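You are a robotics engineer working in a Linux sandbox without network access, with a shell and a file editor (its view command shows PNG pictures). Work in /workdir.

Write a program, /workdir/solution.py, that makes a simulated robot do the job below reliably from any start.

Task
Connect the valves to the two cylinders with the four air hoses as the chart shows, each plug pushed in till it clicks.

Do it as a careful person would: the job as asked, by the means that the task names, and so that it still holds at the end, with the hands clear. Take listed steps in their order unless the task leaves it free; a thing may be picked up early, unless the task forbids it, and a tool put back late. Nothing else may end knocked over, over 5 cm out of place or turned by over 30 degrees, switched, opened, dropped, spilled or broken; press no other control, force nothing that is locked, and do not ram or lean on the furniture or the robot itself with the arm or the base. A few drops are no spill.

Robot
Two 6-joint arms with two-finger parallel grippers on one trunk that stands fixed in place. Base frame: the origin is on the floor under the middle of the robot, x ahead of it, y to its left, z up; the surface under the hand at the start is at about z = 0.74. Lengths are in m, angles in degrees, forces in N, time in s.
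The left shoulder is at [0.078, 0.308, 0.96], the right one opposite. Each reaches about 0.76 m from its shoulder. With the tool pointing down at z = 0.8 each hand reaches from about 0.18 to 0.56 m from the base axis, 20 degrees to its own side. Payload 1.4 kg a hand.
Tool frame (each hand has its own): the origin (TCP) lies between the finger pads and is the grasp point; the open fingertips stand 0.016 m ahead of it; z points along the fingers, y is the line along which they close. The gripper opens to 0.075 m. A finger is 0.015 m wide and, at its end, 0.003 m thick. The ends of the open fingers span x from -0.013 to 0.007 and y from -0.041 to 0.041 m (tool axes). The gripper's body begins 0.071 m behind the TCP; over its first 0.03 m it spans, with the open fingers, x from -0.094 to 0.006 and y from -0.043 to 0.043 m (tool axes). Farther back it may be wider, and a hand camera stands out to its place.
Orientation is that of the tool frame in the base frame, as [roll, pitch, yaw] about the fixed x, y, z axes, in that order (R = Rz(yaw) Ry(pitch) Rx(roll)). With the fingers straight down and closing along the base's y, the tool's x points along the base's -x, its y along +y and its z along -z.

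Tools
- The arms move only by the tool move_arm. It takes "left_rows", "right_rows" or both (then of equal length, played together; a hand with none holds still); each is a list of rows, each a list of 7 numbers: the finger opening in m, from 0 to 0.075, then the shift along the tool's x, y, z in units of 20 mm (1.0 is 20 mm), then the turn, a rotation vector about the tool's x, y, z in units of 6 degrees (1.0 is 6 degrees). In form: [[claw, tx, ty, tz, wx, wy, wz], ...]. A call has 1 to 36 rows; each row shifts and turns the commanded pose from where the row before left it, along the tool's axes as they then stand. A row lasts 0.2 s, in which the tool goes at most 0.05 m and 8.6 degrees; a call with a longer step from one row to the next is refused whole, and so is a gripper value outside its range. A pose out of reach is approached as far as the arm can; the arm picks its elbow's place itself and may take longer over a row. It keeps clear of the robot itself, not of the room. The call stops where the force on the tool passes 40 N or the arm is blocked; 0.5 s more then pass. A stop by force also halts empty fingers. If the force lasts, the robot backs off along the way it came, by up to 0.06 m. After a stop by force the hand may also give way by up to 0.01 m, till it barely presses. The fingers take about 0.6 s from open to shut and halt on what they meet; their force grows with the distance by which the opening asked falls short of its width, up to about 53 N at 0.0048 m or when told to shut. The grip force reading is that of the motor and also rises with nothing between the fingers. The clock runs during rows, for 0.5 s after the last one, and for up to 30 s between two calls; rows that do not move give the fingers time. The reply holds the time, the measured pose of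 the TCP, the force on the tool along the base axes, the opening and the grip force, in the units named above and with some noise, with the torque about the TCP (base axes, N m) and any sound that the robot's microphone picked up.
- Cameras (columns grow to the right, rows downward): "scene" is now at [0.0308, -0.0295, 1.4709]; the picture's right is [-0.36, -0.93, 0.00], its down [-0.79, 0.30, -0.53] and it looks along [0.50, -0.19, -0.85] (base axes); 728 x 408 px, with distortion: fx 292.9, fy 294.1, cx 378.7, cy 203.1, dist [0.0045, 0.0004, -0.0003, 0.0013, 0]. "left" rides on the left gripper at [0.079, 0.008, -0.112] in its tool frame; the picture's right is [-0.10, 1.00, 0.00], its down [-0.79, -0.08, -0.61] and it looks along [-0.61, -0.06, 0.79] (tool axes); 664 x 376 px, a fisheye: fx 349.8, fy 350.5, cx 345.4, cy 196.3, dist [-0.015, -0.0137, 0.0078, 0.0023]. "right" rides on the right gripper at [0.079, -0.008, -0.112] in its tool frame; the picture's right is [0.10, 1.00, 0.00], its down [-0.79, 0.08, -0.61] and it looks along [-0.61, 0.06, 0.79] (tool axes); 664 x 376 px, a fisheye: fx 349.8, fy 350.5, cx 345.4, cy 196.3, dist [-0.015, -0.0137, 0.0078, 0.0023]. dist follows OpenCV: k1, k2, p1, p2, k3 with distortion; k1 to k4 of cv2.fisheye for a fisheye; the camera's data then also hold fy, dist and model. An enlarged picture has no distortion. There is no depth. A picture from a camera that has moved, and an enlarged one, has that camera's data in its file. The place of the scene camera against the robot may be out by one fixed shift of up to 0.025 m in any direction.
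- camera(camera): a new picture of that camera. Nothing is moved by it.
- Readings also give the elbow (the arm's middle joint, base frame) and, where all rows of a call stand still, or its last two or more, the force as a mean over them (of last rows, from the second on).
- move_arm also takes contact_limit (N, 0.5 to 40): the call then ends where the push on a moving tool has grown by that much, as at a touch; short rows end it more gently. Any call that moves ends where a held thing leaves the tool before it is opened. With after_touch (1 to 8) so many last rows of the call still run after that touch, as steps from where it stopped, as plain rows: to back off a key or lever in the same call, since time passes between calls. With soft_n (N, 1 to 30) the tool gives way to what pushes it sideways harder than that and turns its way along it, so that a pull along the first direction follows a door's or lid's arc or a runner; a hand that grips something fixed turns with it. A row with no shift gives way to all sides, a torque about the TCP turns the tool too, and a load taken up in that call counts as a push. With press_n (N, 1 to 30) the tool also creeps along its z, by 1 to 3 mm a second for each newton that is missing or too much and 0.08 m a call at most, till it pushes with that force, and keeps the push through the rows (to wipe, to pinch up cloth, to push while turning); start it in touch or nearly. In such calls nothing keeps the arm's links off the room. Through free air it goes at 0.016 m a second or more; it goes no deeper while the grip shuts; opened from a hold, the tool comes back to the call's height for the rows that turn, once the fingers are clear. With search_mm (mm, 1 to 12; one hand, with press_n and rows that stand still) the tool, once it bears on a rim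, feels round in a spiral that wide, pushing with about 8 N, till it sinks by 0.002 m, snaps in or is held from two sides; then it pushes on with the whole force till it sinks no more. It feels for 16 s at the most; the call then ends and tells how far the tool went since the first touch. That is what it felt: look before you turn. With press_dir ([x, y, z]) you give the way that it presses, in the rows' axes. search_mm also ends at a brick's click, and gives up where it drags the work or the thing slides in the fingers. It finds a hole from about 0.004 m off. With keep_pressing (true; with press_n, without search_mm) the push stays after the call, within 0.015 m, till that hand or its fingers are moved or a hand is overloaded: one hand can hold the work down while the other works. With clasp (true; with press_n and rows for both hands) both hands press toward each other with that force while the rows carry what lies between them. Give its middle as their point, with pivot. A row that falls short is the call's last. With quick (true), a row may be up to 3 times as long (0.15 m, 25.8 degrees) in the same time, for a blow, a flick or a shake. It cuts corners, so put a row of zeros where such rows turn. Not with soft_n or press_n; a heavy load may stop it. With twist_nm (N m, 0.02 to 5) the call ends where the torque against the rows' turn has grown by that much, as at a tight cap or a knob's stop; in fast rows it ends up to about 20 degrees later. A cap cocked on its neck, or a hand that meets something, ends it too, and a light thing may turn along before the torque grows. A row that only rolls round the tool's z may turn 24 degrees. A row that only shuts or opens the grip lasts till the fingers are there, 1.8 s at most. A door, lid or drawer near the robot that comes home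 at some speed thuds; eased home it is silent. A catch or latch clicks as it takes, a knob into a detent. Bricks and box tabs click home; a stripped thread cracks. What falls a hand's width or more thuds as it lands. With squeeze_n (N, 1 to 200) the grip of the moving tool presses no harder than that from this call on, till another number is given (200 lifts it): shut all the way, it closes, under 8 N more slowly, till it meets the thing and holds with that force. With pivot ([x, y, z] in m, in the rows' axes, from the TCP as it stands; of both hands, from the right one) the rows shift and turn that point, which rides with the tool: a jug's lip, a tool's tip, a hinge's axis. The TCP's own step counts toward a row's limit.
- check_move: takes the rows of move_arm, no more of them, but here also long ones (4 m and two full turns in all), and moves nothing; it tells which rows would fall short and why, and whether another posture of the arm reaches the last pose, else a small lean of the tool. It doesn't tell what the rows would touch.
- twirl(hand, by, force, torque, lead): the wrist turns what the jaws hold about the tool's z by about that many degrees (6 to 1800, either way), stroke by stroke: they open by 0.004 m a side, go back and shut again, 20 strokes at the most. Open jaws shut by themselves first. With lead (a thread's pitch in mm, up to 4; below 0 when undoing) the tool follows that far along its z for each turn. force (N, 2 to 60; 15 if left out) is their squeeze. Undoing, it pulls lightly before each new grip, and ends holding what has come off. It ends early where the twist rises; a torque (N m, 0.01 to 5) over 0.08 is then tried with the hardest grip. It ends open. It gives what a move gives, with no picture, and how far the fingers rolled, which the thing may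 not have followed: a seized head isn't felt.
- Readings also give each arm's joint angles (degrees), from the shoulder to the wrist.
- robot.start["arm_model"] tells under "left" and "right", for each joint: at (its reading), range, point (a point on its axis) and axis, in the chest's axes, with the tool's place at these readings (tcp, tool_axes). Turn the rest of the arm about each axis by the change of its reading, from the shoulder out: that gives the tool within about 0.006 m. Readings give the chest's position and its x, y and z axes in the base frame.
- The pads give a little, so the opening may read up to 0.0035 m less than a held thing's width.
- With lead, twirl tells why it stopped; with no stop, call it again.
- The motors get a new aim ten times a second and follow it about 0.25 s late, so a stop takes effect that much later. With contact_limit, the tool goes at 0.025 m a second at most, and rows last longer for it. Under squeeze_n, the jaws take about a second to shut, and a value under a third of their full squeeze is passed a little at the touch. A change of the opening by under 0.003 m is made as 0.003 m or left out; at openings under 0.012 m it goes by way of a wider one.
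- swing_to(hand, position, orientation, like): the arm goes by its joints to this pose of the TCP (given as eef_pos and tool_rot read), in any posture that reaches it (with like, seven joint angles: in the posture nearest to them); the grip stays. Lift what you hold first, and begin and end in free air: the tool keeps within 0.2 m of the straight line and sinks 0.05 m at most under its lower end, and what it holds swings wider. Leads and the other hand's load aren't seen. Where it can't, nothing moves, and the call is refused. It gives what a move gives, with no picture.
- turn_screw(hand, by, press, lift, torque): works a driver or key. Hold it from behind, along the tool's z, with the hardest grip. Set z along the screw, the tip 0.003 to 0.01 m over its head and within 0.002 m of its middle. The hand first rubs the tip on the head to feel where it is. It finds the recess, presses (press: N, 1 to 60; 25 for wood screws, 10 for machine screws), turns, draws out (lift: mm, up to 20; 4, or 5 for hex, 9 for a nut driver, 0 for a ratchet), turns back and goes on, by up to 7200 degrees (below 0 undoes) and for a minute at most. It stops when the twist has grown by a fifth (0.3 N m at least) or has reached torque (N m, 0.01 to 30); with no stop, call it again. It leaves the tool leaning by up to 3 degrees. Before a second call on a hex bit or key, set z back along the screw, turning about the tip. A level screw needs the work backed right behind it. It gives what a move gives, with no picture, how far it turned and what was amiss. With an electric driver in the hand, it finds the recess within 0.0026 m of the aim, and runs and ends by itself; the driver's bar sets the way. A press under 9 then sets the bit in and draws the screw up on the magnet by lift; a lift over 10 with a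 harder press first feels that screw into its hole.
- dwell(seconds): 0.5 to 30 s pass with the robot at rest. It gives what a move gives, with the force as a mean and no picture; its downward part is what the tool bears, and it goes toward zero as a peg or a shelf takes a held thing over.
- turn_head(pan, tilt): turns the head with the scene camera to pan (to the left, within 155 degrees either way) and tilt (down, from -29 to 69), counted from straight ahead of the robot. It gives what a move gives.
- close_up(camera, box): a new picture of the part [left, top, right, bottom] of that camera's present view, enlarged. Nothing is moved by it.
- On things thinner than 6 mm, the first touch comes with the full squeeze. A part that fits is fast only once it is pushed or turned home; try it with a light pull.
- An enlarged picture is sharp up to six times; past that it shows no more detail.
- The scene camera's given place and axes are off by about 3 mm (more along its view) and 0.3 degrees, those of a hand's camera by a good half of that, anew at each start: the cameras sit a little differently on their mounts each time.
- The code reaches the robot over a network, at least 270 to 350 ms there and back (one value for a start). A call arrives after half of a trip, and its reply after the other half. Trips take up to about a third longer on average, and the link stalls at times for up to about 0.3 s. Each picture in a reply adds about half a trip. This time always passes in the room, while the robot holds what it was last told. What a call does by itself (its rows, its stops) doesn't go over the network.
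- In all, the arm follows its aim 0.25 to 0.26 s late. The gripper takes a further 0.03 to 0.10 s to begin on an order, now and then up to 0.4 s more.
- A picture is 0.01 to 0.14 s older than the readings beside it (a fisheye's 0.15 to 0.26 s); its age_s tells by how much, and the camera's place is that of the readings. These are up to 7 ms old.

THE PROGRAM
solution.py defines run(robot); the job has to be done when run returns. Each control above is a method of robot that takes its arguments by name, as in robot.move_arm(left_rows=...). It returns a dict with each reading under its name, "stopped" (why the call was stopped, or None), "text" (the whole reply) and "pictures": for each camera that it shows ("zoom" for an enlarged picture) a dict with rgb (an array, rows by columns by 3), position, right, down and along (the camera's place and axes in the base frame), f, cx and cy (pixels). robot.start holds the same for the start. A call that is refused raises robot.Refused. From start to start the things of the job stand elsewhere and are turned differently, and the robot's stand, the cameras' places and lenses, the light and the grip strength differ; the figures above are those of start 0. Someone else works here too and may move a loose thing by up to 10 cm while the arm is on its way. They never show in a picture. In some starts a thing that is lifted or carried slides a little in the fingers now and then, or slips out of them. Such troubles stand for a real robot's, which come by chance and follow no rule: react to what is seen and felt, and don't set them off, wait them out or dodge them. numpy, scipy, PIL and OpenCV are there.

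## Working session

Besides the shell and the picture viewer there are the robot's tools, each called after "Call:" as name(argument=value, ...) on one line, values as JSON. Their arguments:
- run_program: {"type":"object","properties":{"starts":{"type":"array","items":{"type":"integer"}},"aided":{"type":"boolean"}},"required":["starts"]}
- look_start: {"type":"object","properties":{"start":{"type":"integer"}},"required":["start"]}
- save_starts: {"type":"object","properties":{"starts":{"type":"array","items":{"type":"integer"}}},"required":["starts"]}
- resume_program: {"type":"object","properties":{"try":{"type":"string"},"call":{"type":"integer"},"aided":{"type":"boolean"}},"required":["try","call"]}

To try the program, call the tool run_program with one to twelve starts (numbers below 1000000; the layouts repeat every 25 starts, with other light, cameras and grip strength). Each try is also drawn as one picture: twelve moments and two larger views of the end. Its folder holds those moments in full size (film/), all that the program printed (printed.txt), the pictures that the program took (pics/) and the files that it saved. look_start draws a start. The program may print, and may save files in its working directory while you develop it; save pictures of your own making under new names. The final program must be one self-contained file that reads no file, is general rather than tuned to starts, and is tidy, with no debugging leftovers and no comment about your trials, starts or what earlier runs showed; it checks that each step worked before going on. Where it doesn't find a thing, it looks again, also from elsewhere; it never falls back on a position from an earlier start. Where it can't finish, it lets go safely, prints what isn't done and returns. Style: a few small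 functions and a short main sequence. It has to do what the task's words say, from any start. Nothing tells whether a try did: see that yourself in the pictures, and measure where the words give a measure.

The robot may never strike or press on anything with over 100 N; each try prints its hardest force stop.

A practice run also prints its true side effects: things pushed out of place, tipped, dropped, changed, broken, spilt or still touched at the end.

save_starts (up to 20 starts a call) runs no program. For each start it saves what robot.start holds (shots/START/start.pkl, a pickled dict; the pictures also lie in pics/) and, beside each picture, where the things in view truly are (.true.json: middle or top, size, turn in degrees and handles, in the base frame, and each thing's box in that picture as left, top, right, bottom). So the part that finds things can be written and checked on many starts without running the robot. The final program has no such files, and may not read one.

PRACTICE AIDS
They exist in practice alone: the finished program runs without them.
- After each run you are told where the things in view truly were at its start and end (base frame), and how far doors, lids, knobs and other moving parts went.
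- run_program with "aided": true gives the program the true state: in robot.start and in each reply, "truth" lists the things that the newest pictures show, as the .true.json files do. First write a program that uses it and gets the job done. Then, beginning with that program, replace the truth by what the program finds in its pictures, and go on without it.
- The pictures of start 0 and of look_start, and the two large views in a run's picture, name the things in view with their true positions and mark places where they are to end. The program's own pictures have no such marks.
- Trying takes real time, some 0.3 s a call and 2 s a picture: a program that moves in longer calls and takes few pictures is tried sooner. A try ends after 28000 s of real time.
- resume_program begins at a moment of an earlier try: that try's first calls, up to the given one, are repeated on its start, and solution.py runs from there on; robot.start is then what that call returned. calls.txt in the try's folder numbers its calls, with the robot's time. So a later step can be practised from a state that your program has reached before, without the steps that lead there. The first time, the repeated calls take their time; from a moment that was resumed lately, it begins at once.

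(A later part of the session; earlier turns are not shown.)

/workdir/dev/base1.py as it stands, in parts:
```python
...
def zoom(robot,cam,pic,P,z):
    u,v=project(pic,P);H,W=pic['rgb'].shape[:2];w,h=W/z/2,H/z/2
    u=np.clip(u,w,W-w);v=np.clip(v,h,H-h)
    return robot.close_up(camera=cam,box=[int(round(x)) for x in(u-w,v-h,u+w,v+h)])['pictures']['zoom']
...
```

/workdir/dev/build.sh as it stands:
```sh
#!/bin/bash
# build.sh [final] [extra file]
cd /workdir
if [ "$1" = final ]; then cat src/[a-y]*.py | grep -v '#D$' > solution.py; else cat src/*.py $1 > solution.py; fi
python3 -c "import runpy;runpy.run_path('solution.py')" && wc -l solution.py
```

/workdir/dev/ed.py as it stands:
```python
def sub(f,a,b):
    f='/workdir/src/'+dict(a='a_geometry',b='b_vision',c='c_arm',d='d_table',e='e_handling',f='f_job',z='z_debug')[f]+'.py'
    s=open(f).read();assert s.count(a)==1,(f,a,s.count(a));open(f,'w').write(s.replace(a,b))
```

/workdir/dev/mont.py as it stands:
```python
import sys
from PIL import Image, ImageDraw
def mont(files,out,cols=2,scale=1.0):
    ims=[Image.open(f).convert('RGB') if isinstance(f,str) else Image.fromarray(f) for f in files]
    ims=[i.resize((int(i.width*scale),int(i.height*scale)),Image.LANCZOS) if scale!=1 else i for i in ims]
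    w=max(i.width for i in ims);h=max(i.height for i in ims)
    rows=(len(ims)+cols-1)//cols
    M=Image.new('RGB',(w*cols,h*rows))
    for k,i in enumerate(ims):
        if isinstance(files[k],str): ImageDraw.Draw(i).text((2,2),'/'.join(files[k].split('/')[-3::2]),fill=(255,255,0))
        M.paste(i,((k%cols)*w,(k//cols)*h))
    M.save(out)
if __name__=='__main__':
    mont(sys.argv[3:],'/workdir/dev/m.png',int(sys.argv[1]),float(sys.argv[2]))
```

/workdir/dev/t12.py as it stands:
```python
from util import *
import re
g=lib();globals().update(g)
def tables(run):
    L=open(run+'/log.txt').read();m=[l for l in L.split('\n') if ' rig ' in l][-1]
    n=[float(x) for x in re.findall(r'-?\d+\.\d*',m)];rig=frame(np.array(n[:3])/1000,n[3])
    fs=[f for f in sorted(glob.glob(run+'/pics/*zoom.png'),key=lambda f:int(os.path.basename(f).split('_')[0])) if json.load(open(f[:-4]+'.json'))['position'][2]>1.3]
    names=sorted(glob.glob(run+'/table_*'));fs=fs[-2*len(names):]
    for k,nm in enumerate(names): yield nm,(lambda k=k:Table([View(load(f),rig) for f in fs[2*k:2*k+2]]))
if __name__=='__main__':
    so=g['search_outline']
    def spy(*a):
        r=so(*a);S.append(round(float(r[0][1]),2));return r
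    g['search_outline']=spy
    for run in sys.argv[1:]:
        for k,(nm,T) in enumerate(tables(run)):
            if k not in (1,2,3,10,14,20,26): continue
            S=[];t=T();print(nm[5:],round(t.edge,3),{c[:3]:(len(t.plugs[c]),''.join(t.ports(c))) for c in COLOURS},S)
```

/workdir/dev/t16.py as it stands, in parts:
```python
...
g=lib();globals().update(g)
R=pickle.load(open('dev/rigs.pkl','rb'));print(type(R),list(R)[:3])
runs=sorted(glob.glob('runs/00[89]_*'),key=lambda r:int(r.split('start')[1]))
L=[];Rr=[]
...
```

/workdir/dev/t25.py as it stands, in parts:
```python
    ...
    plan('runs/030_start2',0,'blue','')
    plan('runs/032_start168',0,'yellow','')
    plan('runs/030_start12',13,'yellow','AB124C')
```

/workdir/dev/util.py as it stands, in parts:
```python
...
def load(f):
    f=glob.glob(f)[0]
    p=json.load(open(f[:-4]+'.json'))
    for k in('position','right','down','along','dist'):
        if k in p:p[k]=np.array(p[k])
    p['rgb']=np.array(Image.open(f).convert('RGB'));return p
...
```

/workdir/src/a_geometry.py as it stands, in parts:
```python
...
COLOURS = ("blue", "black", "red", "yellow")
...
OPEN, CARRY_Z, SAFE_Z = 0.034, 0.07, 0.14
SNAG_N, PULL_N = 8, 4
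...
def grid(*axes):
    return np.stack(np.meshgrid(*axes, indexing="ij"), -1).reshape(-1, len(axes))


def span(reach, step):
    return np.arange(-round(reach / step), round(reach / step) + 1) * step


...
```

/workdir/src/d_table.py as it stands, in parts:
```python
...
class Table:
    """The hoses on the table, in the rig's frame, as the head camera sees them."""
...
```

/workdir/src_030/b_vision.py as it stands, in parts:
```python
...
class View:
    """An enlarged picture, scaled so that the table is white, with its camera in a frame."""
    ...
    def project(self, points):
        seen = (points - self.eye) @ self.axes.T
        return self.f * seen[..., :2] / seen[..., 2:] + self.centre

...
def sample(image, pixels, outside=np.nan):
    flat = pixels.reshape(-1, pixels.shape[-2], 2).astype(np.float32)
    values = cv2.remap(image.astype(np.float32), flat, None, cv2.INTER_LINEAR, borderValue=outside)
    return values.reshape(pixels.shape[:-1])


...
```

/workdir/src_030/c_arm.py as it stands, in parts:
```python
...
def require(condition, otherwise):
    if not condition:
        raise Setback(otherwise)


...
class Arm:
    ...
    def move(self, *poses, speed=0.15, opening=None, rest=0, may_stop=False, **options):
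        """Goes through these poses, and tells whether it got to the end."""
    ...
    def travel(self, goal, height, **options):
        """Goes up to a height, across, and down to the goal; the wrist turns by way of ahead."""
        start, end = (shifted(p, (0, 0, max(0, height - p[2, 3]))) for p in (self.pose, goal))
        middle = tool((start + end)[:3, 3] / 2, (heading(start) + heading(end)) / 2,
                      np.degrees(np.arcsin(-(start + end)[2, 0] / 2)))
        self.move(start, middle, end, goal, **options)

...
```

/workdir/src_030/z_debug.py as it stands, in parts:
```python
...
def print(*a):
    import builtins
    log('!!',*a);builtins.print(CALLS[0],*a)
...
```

View /workdir/dev/m.png

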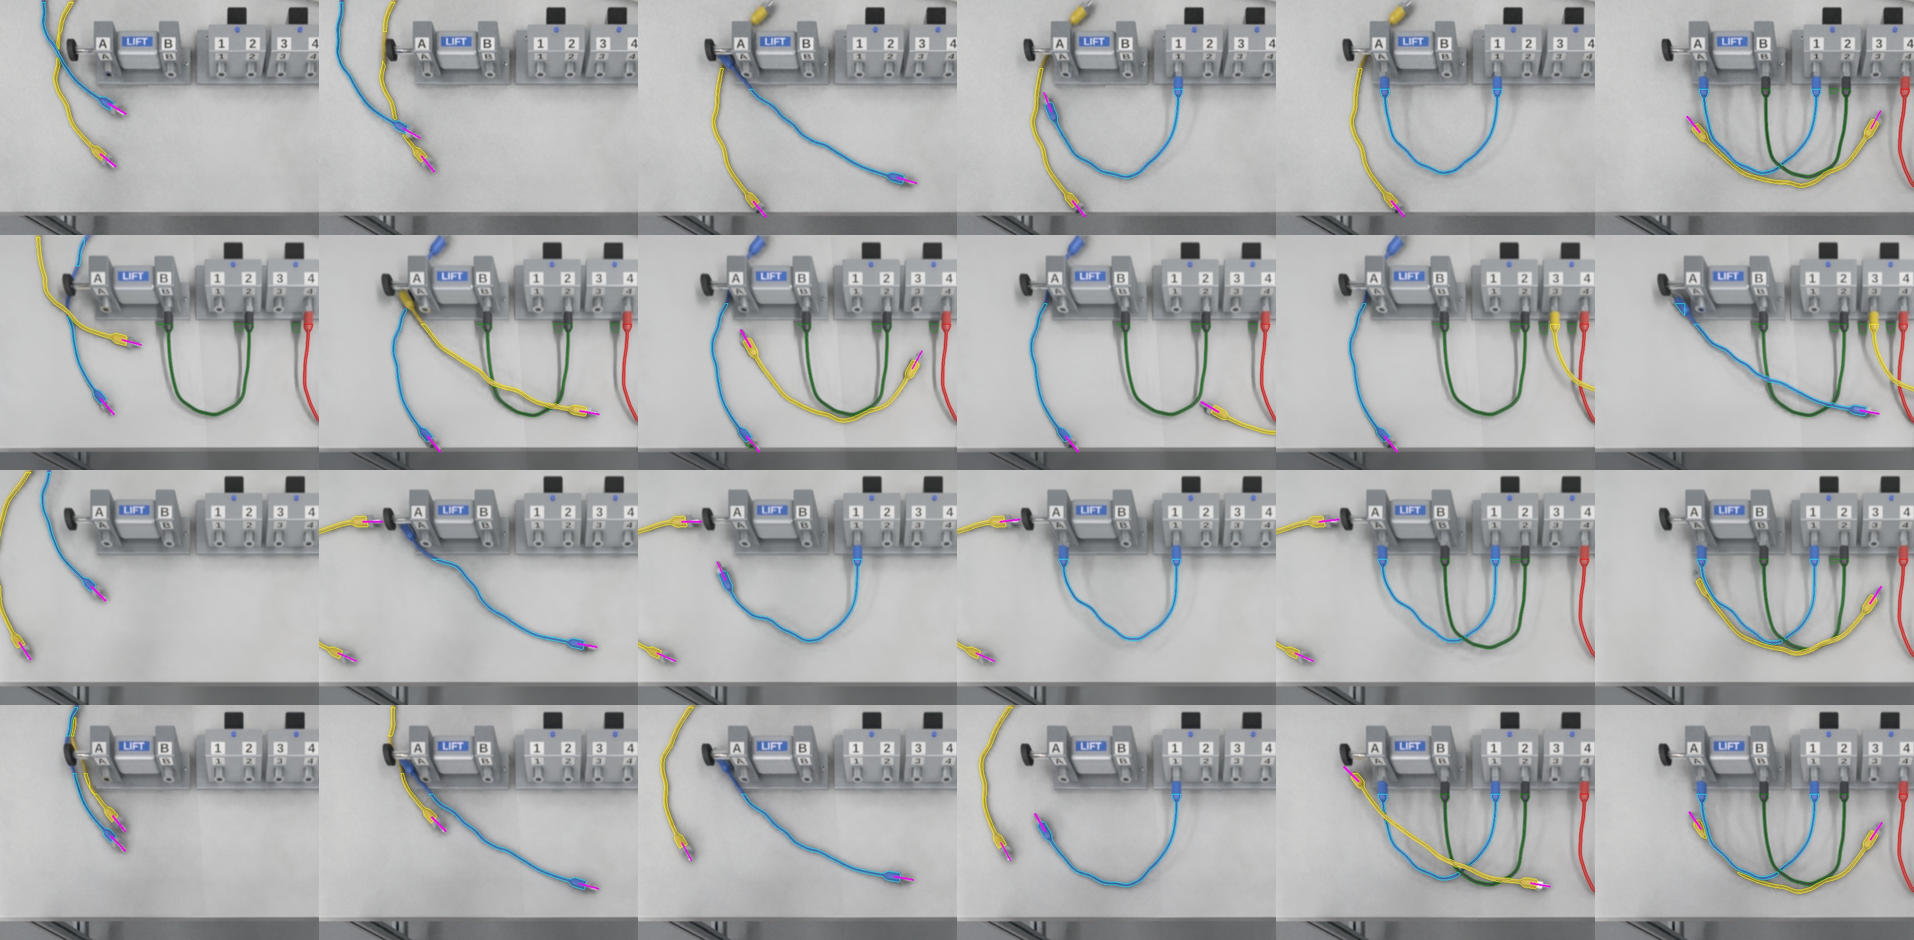

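```bash
cd /workdir && ls -d runs/00[1-7]* runs/01* | tr '\n' ' '; for r in runs/01[0-6]*; do echo "== $r: $(ls $r/pics | grep -c png) pics"; tail -n 6 $r/printed.txt | cut -c1-170; done
```

```text
runs/003_start21 runs/004_start0 runs/005_start0 runs/006_start0 runs/007_start0 runs/010_start0 runs/011_start0 runs/012_start0 runs/013_start0 runs/014_start21 runs/015_start21 runs/016_start21 runs/017_start21 runs/018_start21 runs/019_start21 == runs/010_start0: 5 pics
[0.3811, 0.1141, 0.7761] [3.5, 0.1, 0.0] 0.0042 None
[0.3801, 0.1122, 0.776] [7.2, -0.5, 0.3] 0.0042 None
[0.3786, 0.1099, 0.7751] [6.6, -0.6, -0.8] 0.0042 None
[0.3772, 0.1076, 0.7747] [8.5, 0.8, -0.6] 0.0042 None
[0.3761, 0.1061, 0.774] [10.3, -2.4, -0.4] 0.0042 None
[(array([0.211, 0.161, 0.693]), 118.0, 33, [0.665, 0.72])]
== runs/011_start0: 3 pics
5 [0.3915, 0.1222, 0.7668] [-179.3, 9.3, 179.8] [4.64, -0.83, -0.37] 0.0042 None
8 [0.3822, 0.1236, 0.7662] [-179.7, 7.4, 179.3] [5.75, -0.79, 0.39] 0.0042 None
11 [0.3798, 0.1216, 0.7663] [-179.5, 7.3, 179.1] [8.24, -1.13, 0.2] 0.0042 None
14 [0.3778, 0.1219, 0.7659] [-179.6, 6.6, 179.1] [10.79, -1.32, 0.48] 0.0042 None
17 [0.3949, 0.1184, 0.7664] [-178.9, 10.4, 179.7] [11.68, -1.19, 0.66] 0.0042 stopped in row 5 (left hand): the arm was blocked; the commanded pose is now the measured on
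[(array([0.21 , 0.141, 0.697]), 137.0, 35, [0.669, 0.725])]
== runs/012_start0: 2 pics
["left hand out of reach, approached as far as the arm can: row 1 (row 1: the arm would meet the robot's body; short by 0.0 m and 0.0 degrees)", "left joints allow a turn
30 77.7 [0.3716, 0.1252, 0.793] [-172.7, 30.7, -173.1] [16.1, -1.1, -5.5] None 0.0042 None
["left hand out of reach, approached as far as the arm can: row 1 (row 1: the arm would meet the robot's body; short by 0.0 m and 0.0 degrees)", "left joints allow a turn
30 78.7 [0.3716, 0.1252, 0.793] [-172.7, 30.7, -173.1] [17.0, -0.7, -4.3] None 0.0042 None
["left hand out of reach, approached as far as the arm can: row 1 (row 1: the arm would meet the robot's body; short by 0.0 m and 0.0 degrees)", "left joints allow a turn
[(array([0.22 , 0.171, 0.689]), 139.0, 24, [0.661, 0.718])]
== runs/013_start0: 3 pics
[{'name': 'blue air hose', 'centre': [0.372, 0.145, 0.75], 'corners': [[0.539, 0.117, 0.757], [0.539, 0.117, 0.757], [0.222, 0.187, 0.715], [0.222, 0.187, 0.715]], 'top_z
70.7 left cmd [0.395 0.15  0.765] err mm [-2.1 -0.1  2.3] rot [-0.2  0.1 -0.2] F [2.0, -1.3, -0.2] gap 0.0042 None [23.3, 35.7, 0.0, 108.3, 26.8, 93.7, 22.8]
72.4 left cmd [0.395 0.15  0.765] err mm [-2.  -0.1  2. ] rot [-0.1  0.  -0.2] F [-0.3, 0.3, -1.3] gap 0.0403 None [23.3, 35.7, 0.0, 108.3, 26.7, 93.8, 22.8]
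78.1 left cmd [0.57 0.23 0.85] err mm [ 0.  -2.7  5.3] rot [-0.4 -0.6  0.1] F [-3.2, 0.0, -0.5] gap 0.075 None [7.9, 66.1, 0.0, 29.8, 82.6, 74.7, -86.9]
79.8 left cmd [0.575 0.21  0.79 ] err mm [0.8 0.7 8. ] rot [ 0.2 -0.9 -0.1] F [-0.4, 0.9, -0.3] gap 0.075 None [3.4, 62.2, 0.0, 53.0, 58.2, 55.7, -79.9]
[{'name': 'blue air hose', 'centre': [0.379, 0.153, 0.75], 'corners': [[0.542, 0.114, 0.757], [0.542, 0.114, 0.757], [0.222, 0.18, 0.718], [0.222, 0.18, 0.718]], 'top_z':
== runs/014_start21: 22 pics
49.7 left cmd [0.3   0.06  0.759] err mm [ 0.8 -1.4  3.7] rot [ 0.   0.1 -1.2] F [0.7, 0.0, 0.4] gap 0.0144 None [45.1, 33.4, 0.0, 113.4, 39.5, 103.6, 114.7]
blue [(array([0.307, 0.046, 0.749]), -101.0, 90), (array([0.553, 0.316, 0.749]), 16.0, 90)]
68.3 left cmd [0.3096 0.0593 0.7529] err mm [ 1.4 -0.7  1.9] rot [-0.2 -0.2  0.1] F [0.4, -0.6, 0.3] gap 0.0353 None [39.5, 30.0, 0.0, 123.4, 13.7, 68.3, -58.9]
70.2 left cmd [0.3096 0.0593 0.7529] err mm [ 2.  -0.9  3. ] rot [-0.3 -0.1  0.2] F [-0.1, -0.8, 2.8] gap 0.0173 None [39.3, 30.0, 0.0, 123.2, 14.0, 68.0, -59.0]
78.7 left cmd [0.43  0.032 0.79 ] err mm [ 0.6 -0.1  1. ] rot [ 0.  -0.4  0.3] F [-1.0, 0.8, 0.2] gap 0.0171 None [38.3, 40.5, 0.0, 94.7, 24.5, 105.5, 35.8]
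blue [(array([0.433, 0.023, 0.786]), 0.0, 93), (array([0.465, 0.258, 0.749]), 20.0, 92)]
== runs/015_start21: 28 pics
65.3 right cmd [ 0.42 -0.24  0.84] err mm [ 2.8 -1.2  2.9] rot [ 0.1 -0.2  0. ] F [0.1, -0.4, 1.0] gap 0.075 None [10.0, 15.9, 0.0, 120.1, 19.2, 94.1, 9.0]
67.7 right cmd [ 0.42 -0.24  0.8 ] err mm [ 1.2 -0.5  1.6] rot [ 0.1 -0.2  0. ] F [-0.9, -0.1, 0.4] gap 0.075 None [10.1, 21.3, 0.0, 124.1, 9.7, 94.2, 9.2]
70.2 right cmd [ 0.42 -0.15  0.8 ] err mm [ 0.4 -1.   1.9] rot [ 0.2 -0.2  0.1] F [-0.8, -0.2, 0.1] gap 0.075 None [24.3, 26.0, 0.0, 116.6, 14.2, 99.9, 22.2]
72.5 right cmd [ 0.42 -0.15  0.86] err mm [-1.  -1.7 -1.1] rot [ 0.   0.3 -0. ] F [0.3, -0.6, 0.0] gap 0.075 None [24.2, 19.2, 0.0, 111.1, 26.9, 99.8, 22.2]
74.8 right cmd [ 0.36 -0.15  0.86] err mm [ 0.7 -0.7  0.4] rot [-0.   0.2  0.1] F [0.6, 0.1, 0.8] gap 0.075 None [28.8, 9.0, 0.0, 123.8, 25.2, 101.6, 26.5]
77.6 right cmd [ 0.44 -0.15  0.86] err mm [ 0.6 -0.5  2.8] rot [ 0.  -0.3  0.1] F [-0.6, -0.1, -0.1] gap 0.075 None [19.5, 43.4, 0.0, 71.4, 64.8, 90.1, 19.4]
== runs/016_start21: 6 pics
  File "solution.py", line 442, in travel
    self.move(start, middle, end, goal, **options)
    ~~~~~~~~~^^^^^^^^^^^^^^^^^^^^^^^^^^^^^^^^^^^^^
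  File "solution.py", line 421, in move
    raise Setback(f"the {self.side} arm stopped: {reply['stopped'] or 'out of reach'}")
<run_path>.Setback: the left arm stopped: out of reach
```

```bash
cd /workdir && tail -n 1 runs/013_start0/printed.txt | cut -c1-700; python3 dev/mont.py 3 0.9 runs/013_start0/pics/*.png runs/012_start0/pics/*.png runs/011_start0/pics/*.png $(ls runs/007_start0/pics/*.png | tail -1)
```

```text
[{'name': 'blue air hose', 'centre': [0.379, 0.153, 0.75], 'corners': [[0.542, 0.114, 0.757], [0.542, 0.114, 0.757], [0.222, 0.18, 0.718], [0.222, 0.18, 0.718]], 'top_z': 0.76}, {'name': 'blue hose plug', 'centre': [0.208, 0.178, 0.698], 'size': [0.02, 0.017, 0.05], 'yaw': 142.0, 'tilt': 36, 'foot_top_z': [0.67, 0.726]}, {'name': 'blue hose plug', 'centre': [0.564, 0.107, 0.754], 'size': [0.02, 0.017, 0.05], 'yaw': -114.0, 'tilt': 84, 'foot_top_z': [0.738, 0.77]}]
```

View /workdir/dev/m.png

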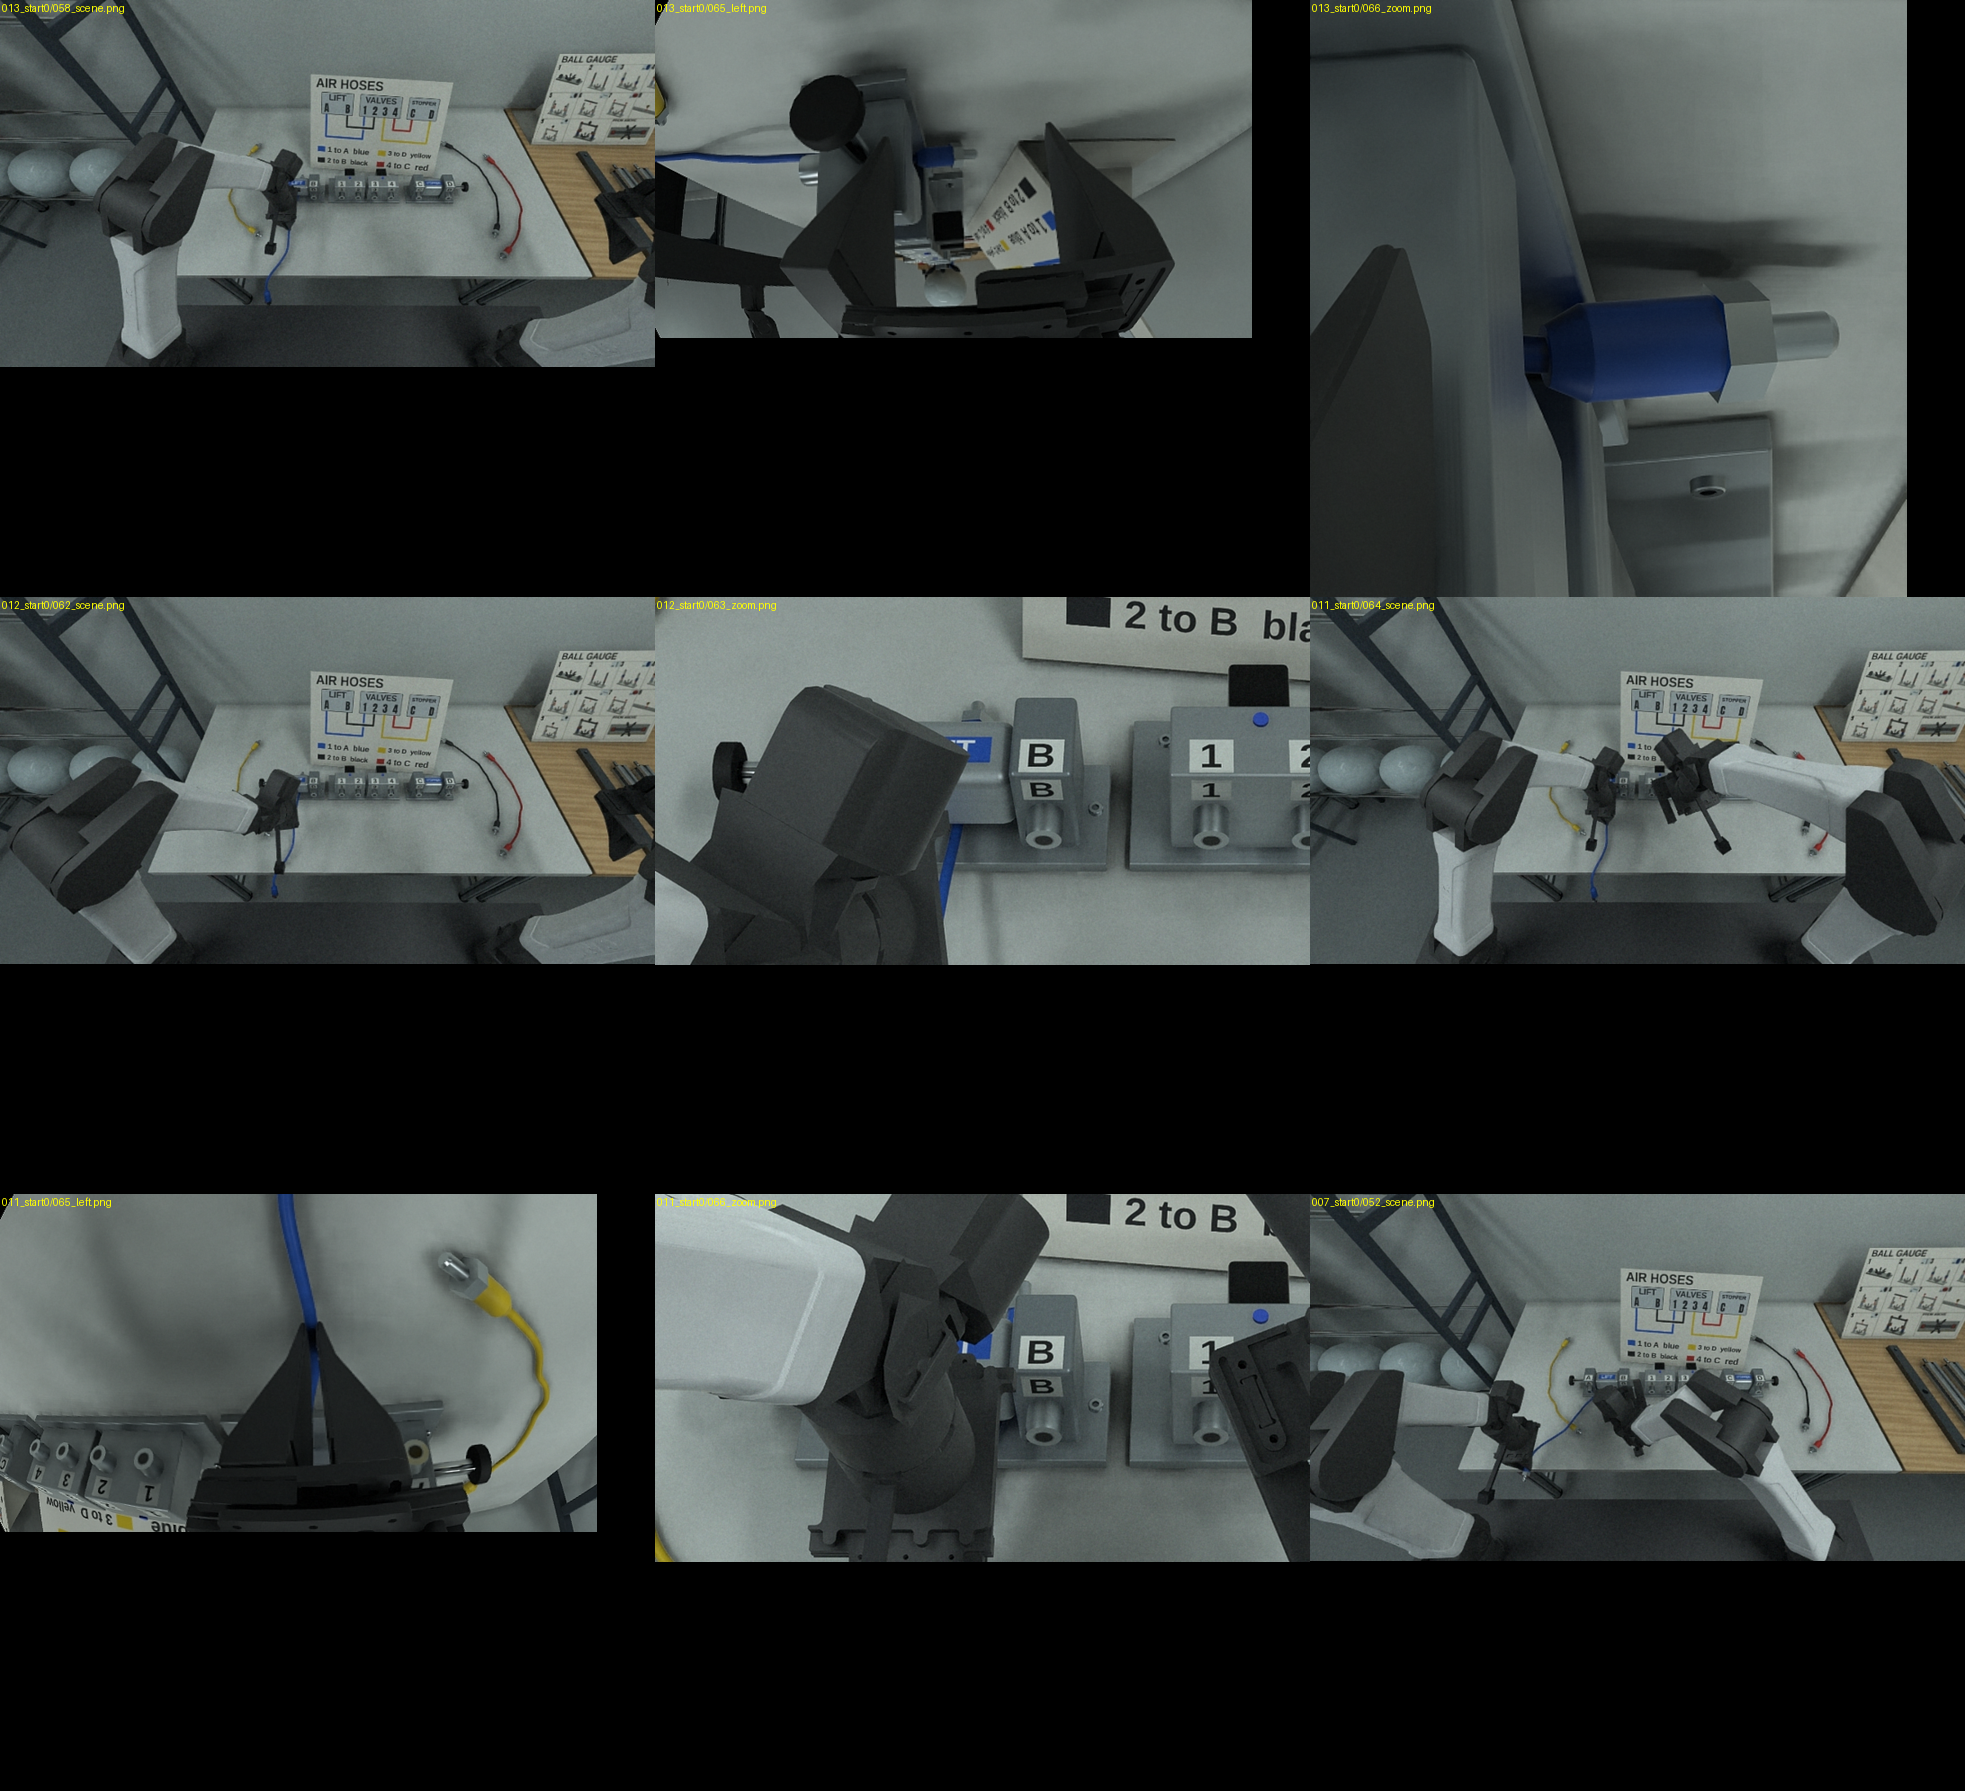

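```bash
cd /workdir
cat > dev/t28.py <<'EOF'
from t12 import *
R=pickle.load(open('dev/rigs.pkl','rb'))
g['Table'].find_plugs=lambda s,m:[]
ys=np.r_[0.212+span(0.03,0.002),-0.205+span(0.025,0.002)]
def f(t): return {c:[int((sample(t.masks[c],t.view.project(grid([x],ys,[0.012])))>0.5).sum()) for x in (-0.01,0.0,0.008,0.016)] for c in COLOURS}
for r in sorted(glob.glob('runs/00[89]_*'),key=lambda r:int(r.split('start')[1])):
    fs=sorted(glob.glob(r+'/pics/*zoom.png'))[1:3]
    rig=R['/workdir/'+r];rig=rig[0] if isinstance(rig,tuple) else rig
    d={c:v for c,v in f(Table([View(load(f),rig) for f in fs])).items() if any(v)}
    if d:print(r,d)
for run in ('runs/030_start19','runs/032_start168','runs/032_start127','runs/032_start109'):
    for k,(nm,T) in enumerate(tables(run)):
        if k%2==0 or k>18: continue
        d={c:v for c,v in f(T()).items() if any(v)}
        if d:print(nm,d)
EOF
python3 dev/t28.py
```

```text
runs/008_start0 {'blue': [3, 3, 3, 3]}
runs/008_start8 {'black': [0, 1, 1, 2]}
runs/009_start14 {'black': [3, 4, 4, 5]}
runs/009_start15 {'black': [0, 0, 0, 1]}
runs/009_start19 {'blue': [3, 3, 3, 4], 'black': [0, 0, 2, 3]}
runs/009_start23 {'blue': [2, 1, 1, 0]}
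runs/009_start24 {'black': [0, 0, 0, 1]}
runs/030_start19/table_0028.jpg {'blue': [0, 0, 0, 6]}
runs/030_start19/table_0068.jpg {'blue': [3, 3, 1, 0], 'black': [0, 0, 3, 3]}
runs/030_start19/table_0085.jpg {'blue': [3, 2, 1, 0], 'black': [0, 0, 3, 4]}
runs/030_start19/table_0099.jpg {'blue': [4, 3, 2, 0], 'black': [0, 0, 1, 3]}
runs/030_start19/table_0115.jpg {'blue': [4, 3, 2, 0], 'black': [0, 0, 1, 3]}
runs/030_start19/table_0175.jpg {'blue': [6, 5, 4, 2], 'black': [0, 0, 0, 3]}
runs/030_start19/table_0208.jpg {'blue': [6, 5, 4, 2], 'black': [0, 0, 0, 2]}
runs/030_start19/table_0220.jpg {'blue': [6, 5, 4, 2], 'black': [0, 0, 0, 2]}
runs/030_start19/table_0224.jpg {'blue': [6, 4, 4, 2], 'black': [0, 0, 0, 2]}
runs/032_start168/table_0032.jpg {'black': [0, 0, 0, 3]}
runs/032_start168/table_0076.jpg {'black': [0, 1, 3, 3]}
runs/032_start168/table_0108.jpg {'black': [0, 1, 3, 3]}
runs/032_start168/table_0152.jpg {'black': [0, 0, 3, 3]}
runs/032_start168/table_0185.jpg {'black': [0, 0, 3, 3]}
runs/032_start168/table_0213.jpg {'black': [0, 0, 3, 3]}
runs/032_start168/table_0274.jpg {'black': [0, 2, 3, 4]}
runs/032_start168/table_0291.jpg {'black': [0, 1, 3, 4]}
runs/032_start168/table_0352.jpg {'black': [0, 1, 3, 4]}
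runs/032_start109/table_0032.jpg {'black': [0, 0, 0, 6]}
runs/032_start109/table_0095.jpg {'black': [0, 0, 4, 6]}
runs/032_start109/table_0107.jpg {'black': [0, 0, 3, 6]}
runs/032_start109/table_0127.jpg {'black': [0, 0, 3, 6]}
runs/032_start109/table_0147.jpg {'black': [0, 0, 2, 6]}
runs/032_start109/table_0167.jpg {'black': [0, 0, 4, 6]}
runs/032_start109/table_0187.jpg {'black': [0, 0, 3, 7]}
runs/032_start109/table_0207.jpg {'black': [0, 0, 3, 6]}
runs/032_start109/table_0227.jpg {'black': [0, 0, 3, 6]}
```

```bash
cd /workdir/dev && python3 - <<'EOF'
from ed import sub
sub('c','''        self.move(start, middle, end, goal, **options)''','''        return self.move(start, middle, end, goal, **options)''')
sub('e','''    arm.travel(hand, CARRY_Z, contact_limit=SNAG_N)
    require(arm.holding, "it slipped out of the fingers")
''','''    arrived = arm.travel(hand, CARRY_Z, contact_limit=SNAG_N, may_stop=True)
    require(arm.holding, "it slipped out of the fingers")
    require(arrived, "it is caught on something and isn't forced")
''')
EOF
cd ..; dev/build.sh; grep -h -A6 'left the tool' runs/032_start{136,167}/log.txt | cut -c1-150
```

```text
1121 solution.py
 41      >> ['stopped in row 4 (left hand): the held thing left the tool; the commanded pose is now the measured one'] [2.0, -0.2, -0.9] [0.3, 1.0, 1.
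 41 !! The yellow hose: the left arm: stopped in row 4 (left hand): the held thing left the tool; the commanded pose is now the measured one.
 44 pick blue left [-157.    -2.3    8.7] [-105.    0.    0.] fwd for 1
 46   loose [-162.3  -13.6   10.8] [-103.7   -6.7    0. ] 138
 48   loose [-160.4   -9.    13.4] [-104.    -5.6    0. ] 119
 51   down [ 0.7 -1.1  0.2] [-0.1 -0.3  0.2] 0 [-0.3 -0.3  1.4]
 52   gap 0.0145 [ 0.6 -1.1  0.5]
 55   port 1 [ 2.4 -2.4  4.1] [-0.2 -1.7 -4. ] 564
--
285      >> ['stopped in row 11 (left hand): the held thing left the tool; the commanded pose is now the measured one'] [-0.3, -0.1, -0.1] [-0.6, 0.6,
285 !! The yellow hose: the left arm: stopped in row 11 (left hand): the held thing left the tool; the commanded pose is now the measured one.
288 pick yellow left [-126.4    2.9    8.7] [-65.   0.   0.] fwd for D
290   loose [-124.    -3.8   11.9] [-63.    1.9   0. ] 133
292   loose [-126.4   -2.5   12.5] [-63.3   2.4   0. ] 116
295   down [ 1.3 -0.7  0.3] [-0.4 -0.1  0.3] 0 [-0.7  1.3  0.8]
296   gap 0.0143 [ 0.  -0.1  0.9]
296   lay [-75.  -20.    8.7] [-20.   0.   0.] 0.024
```

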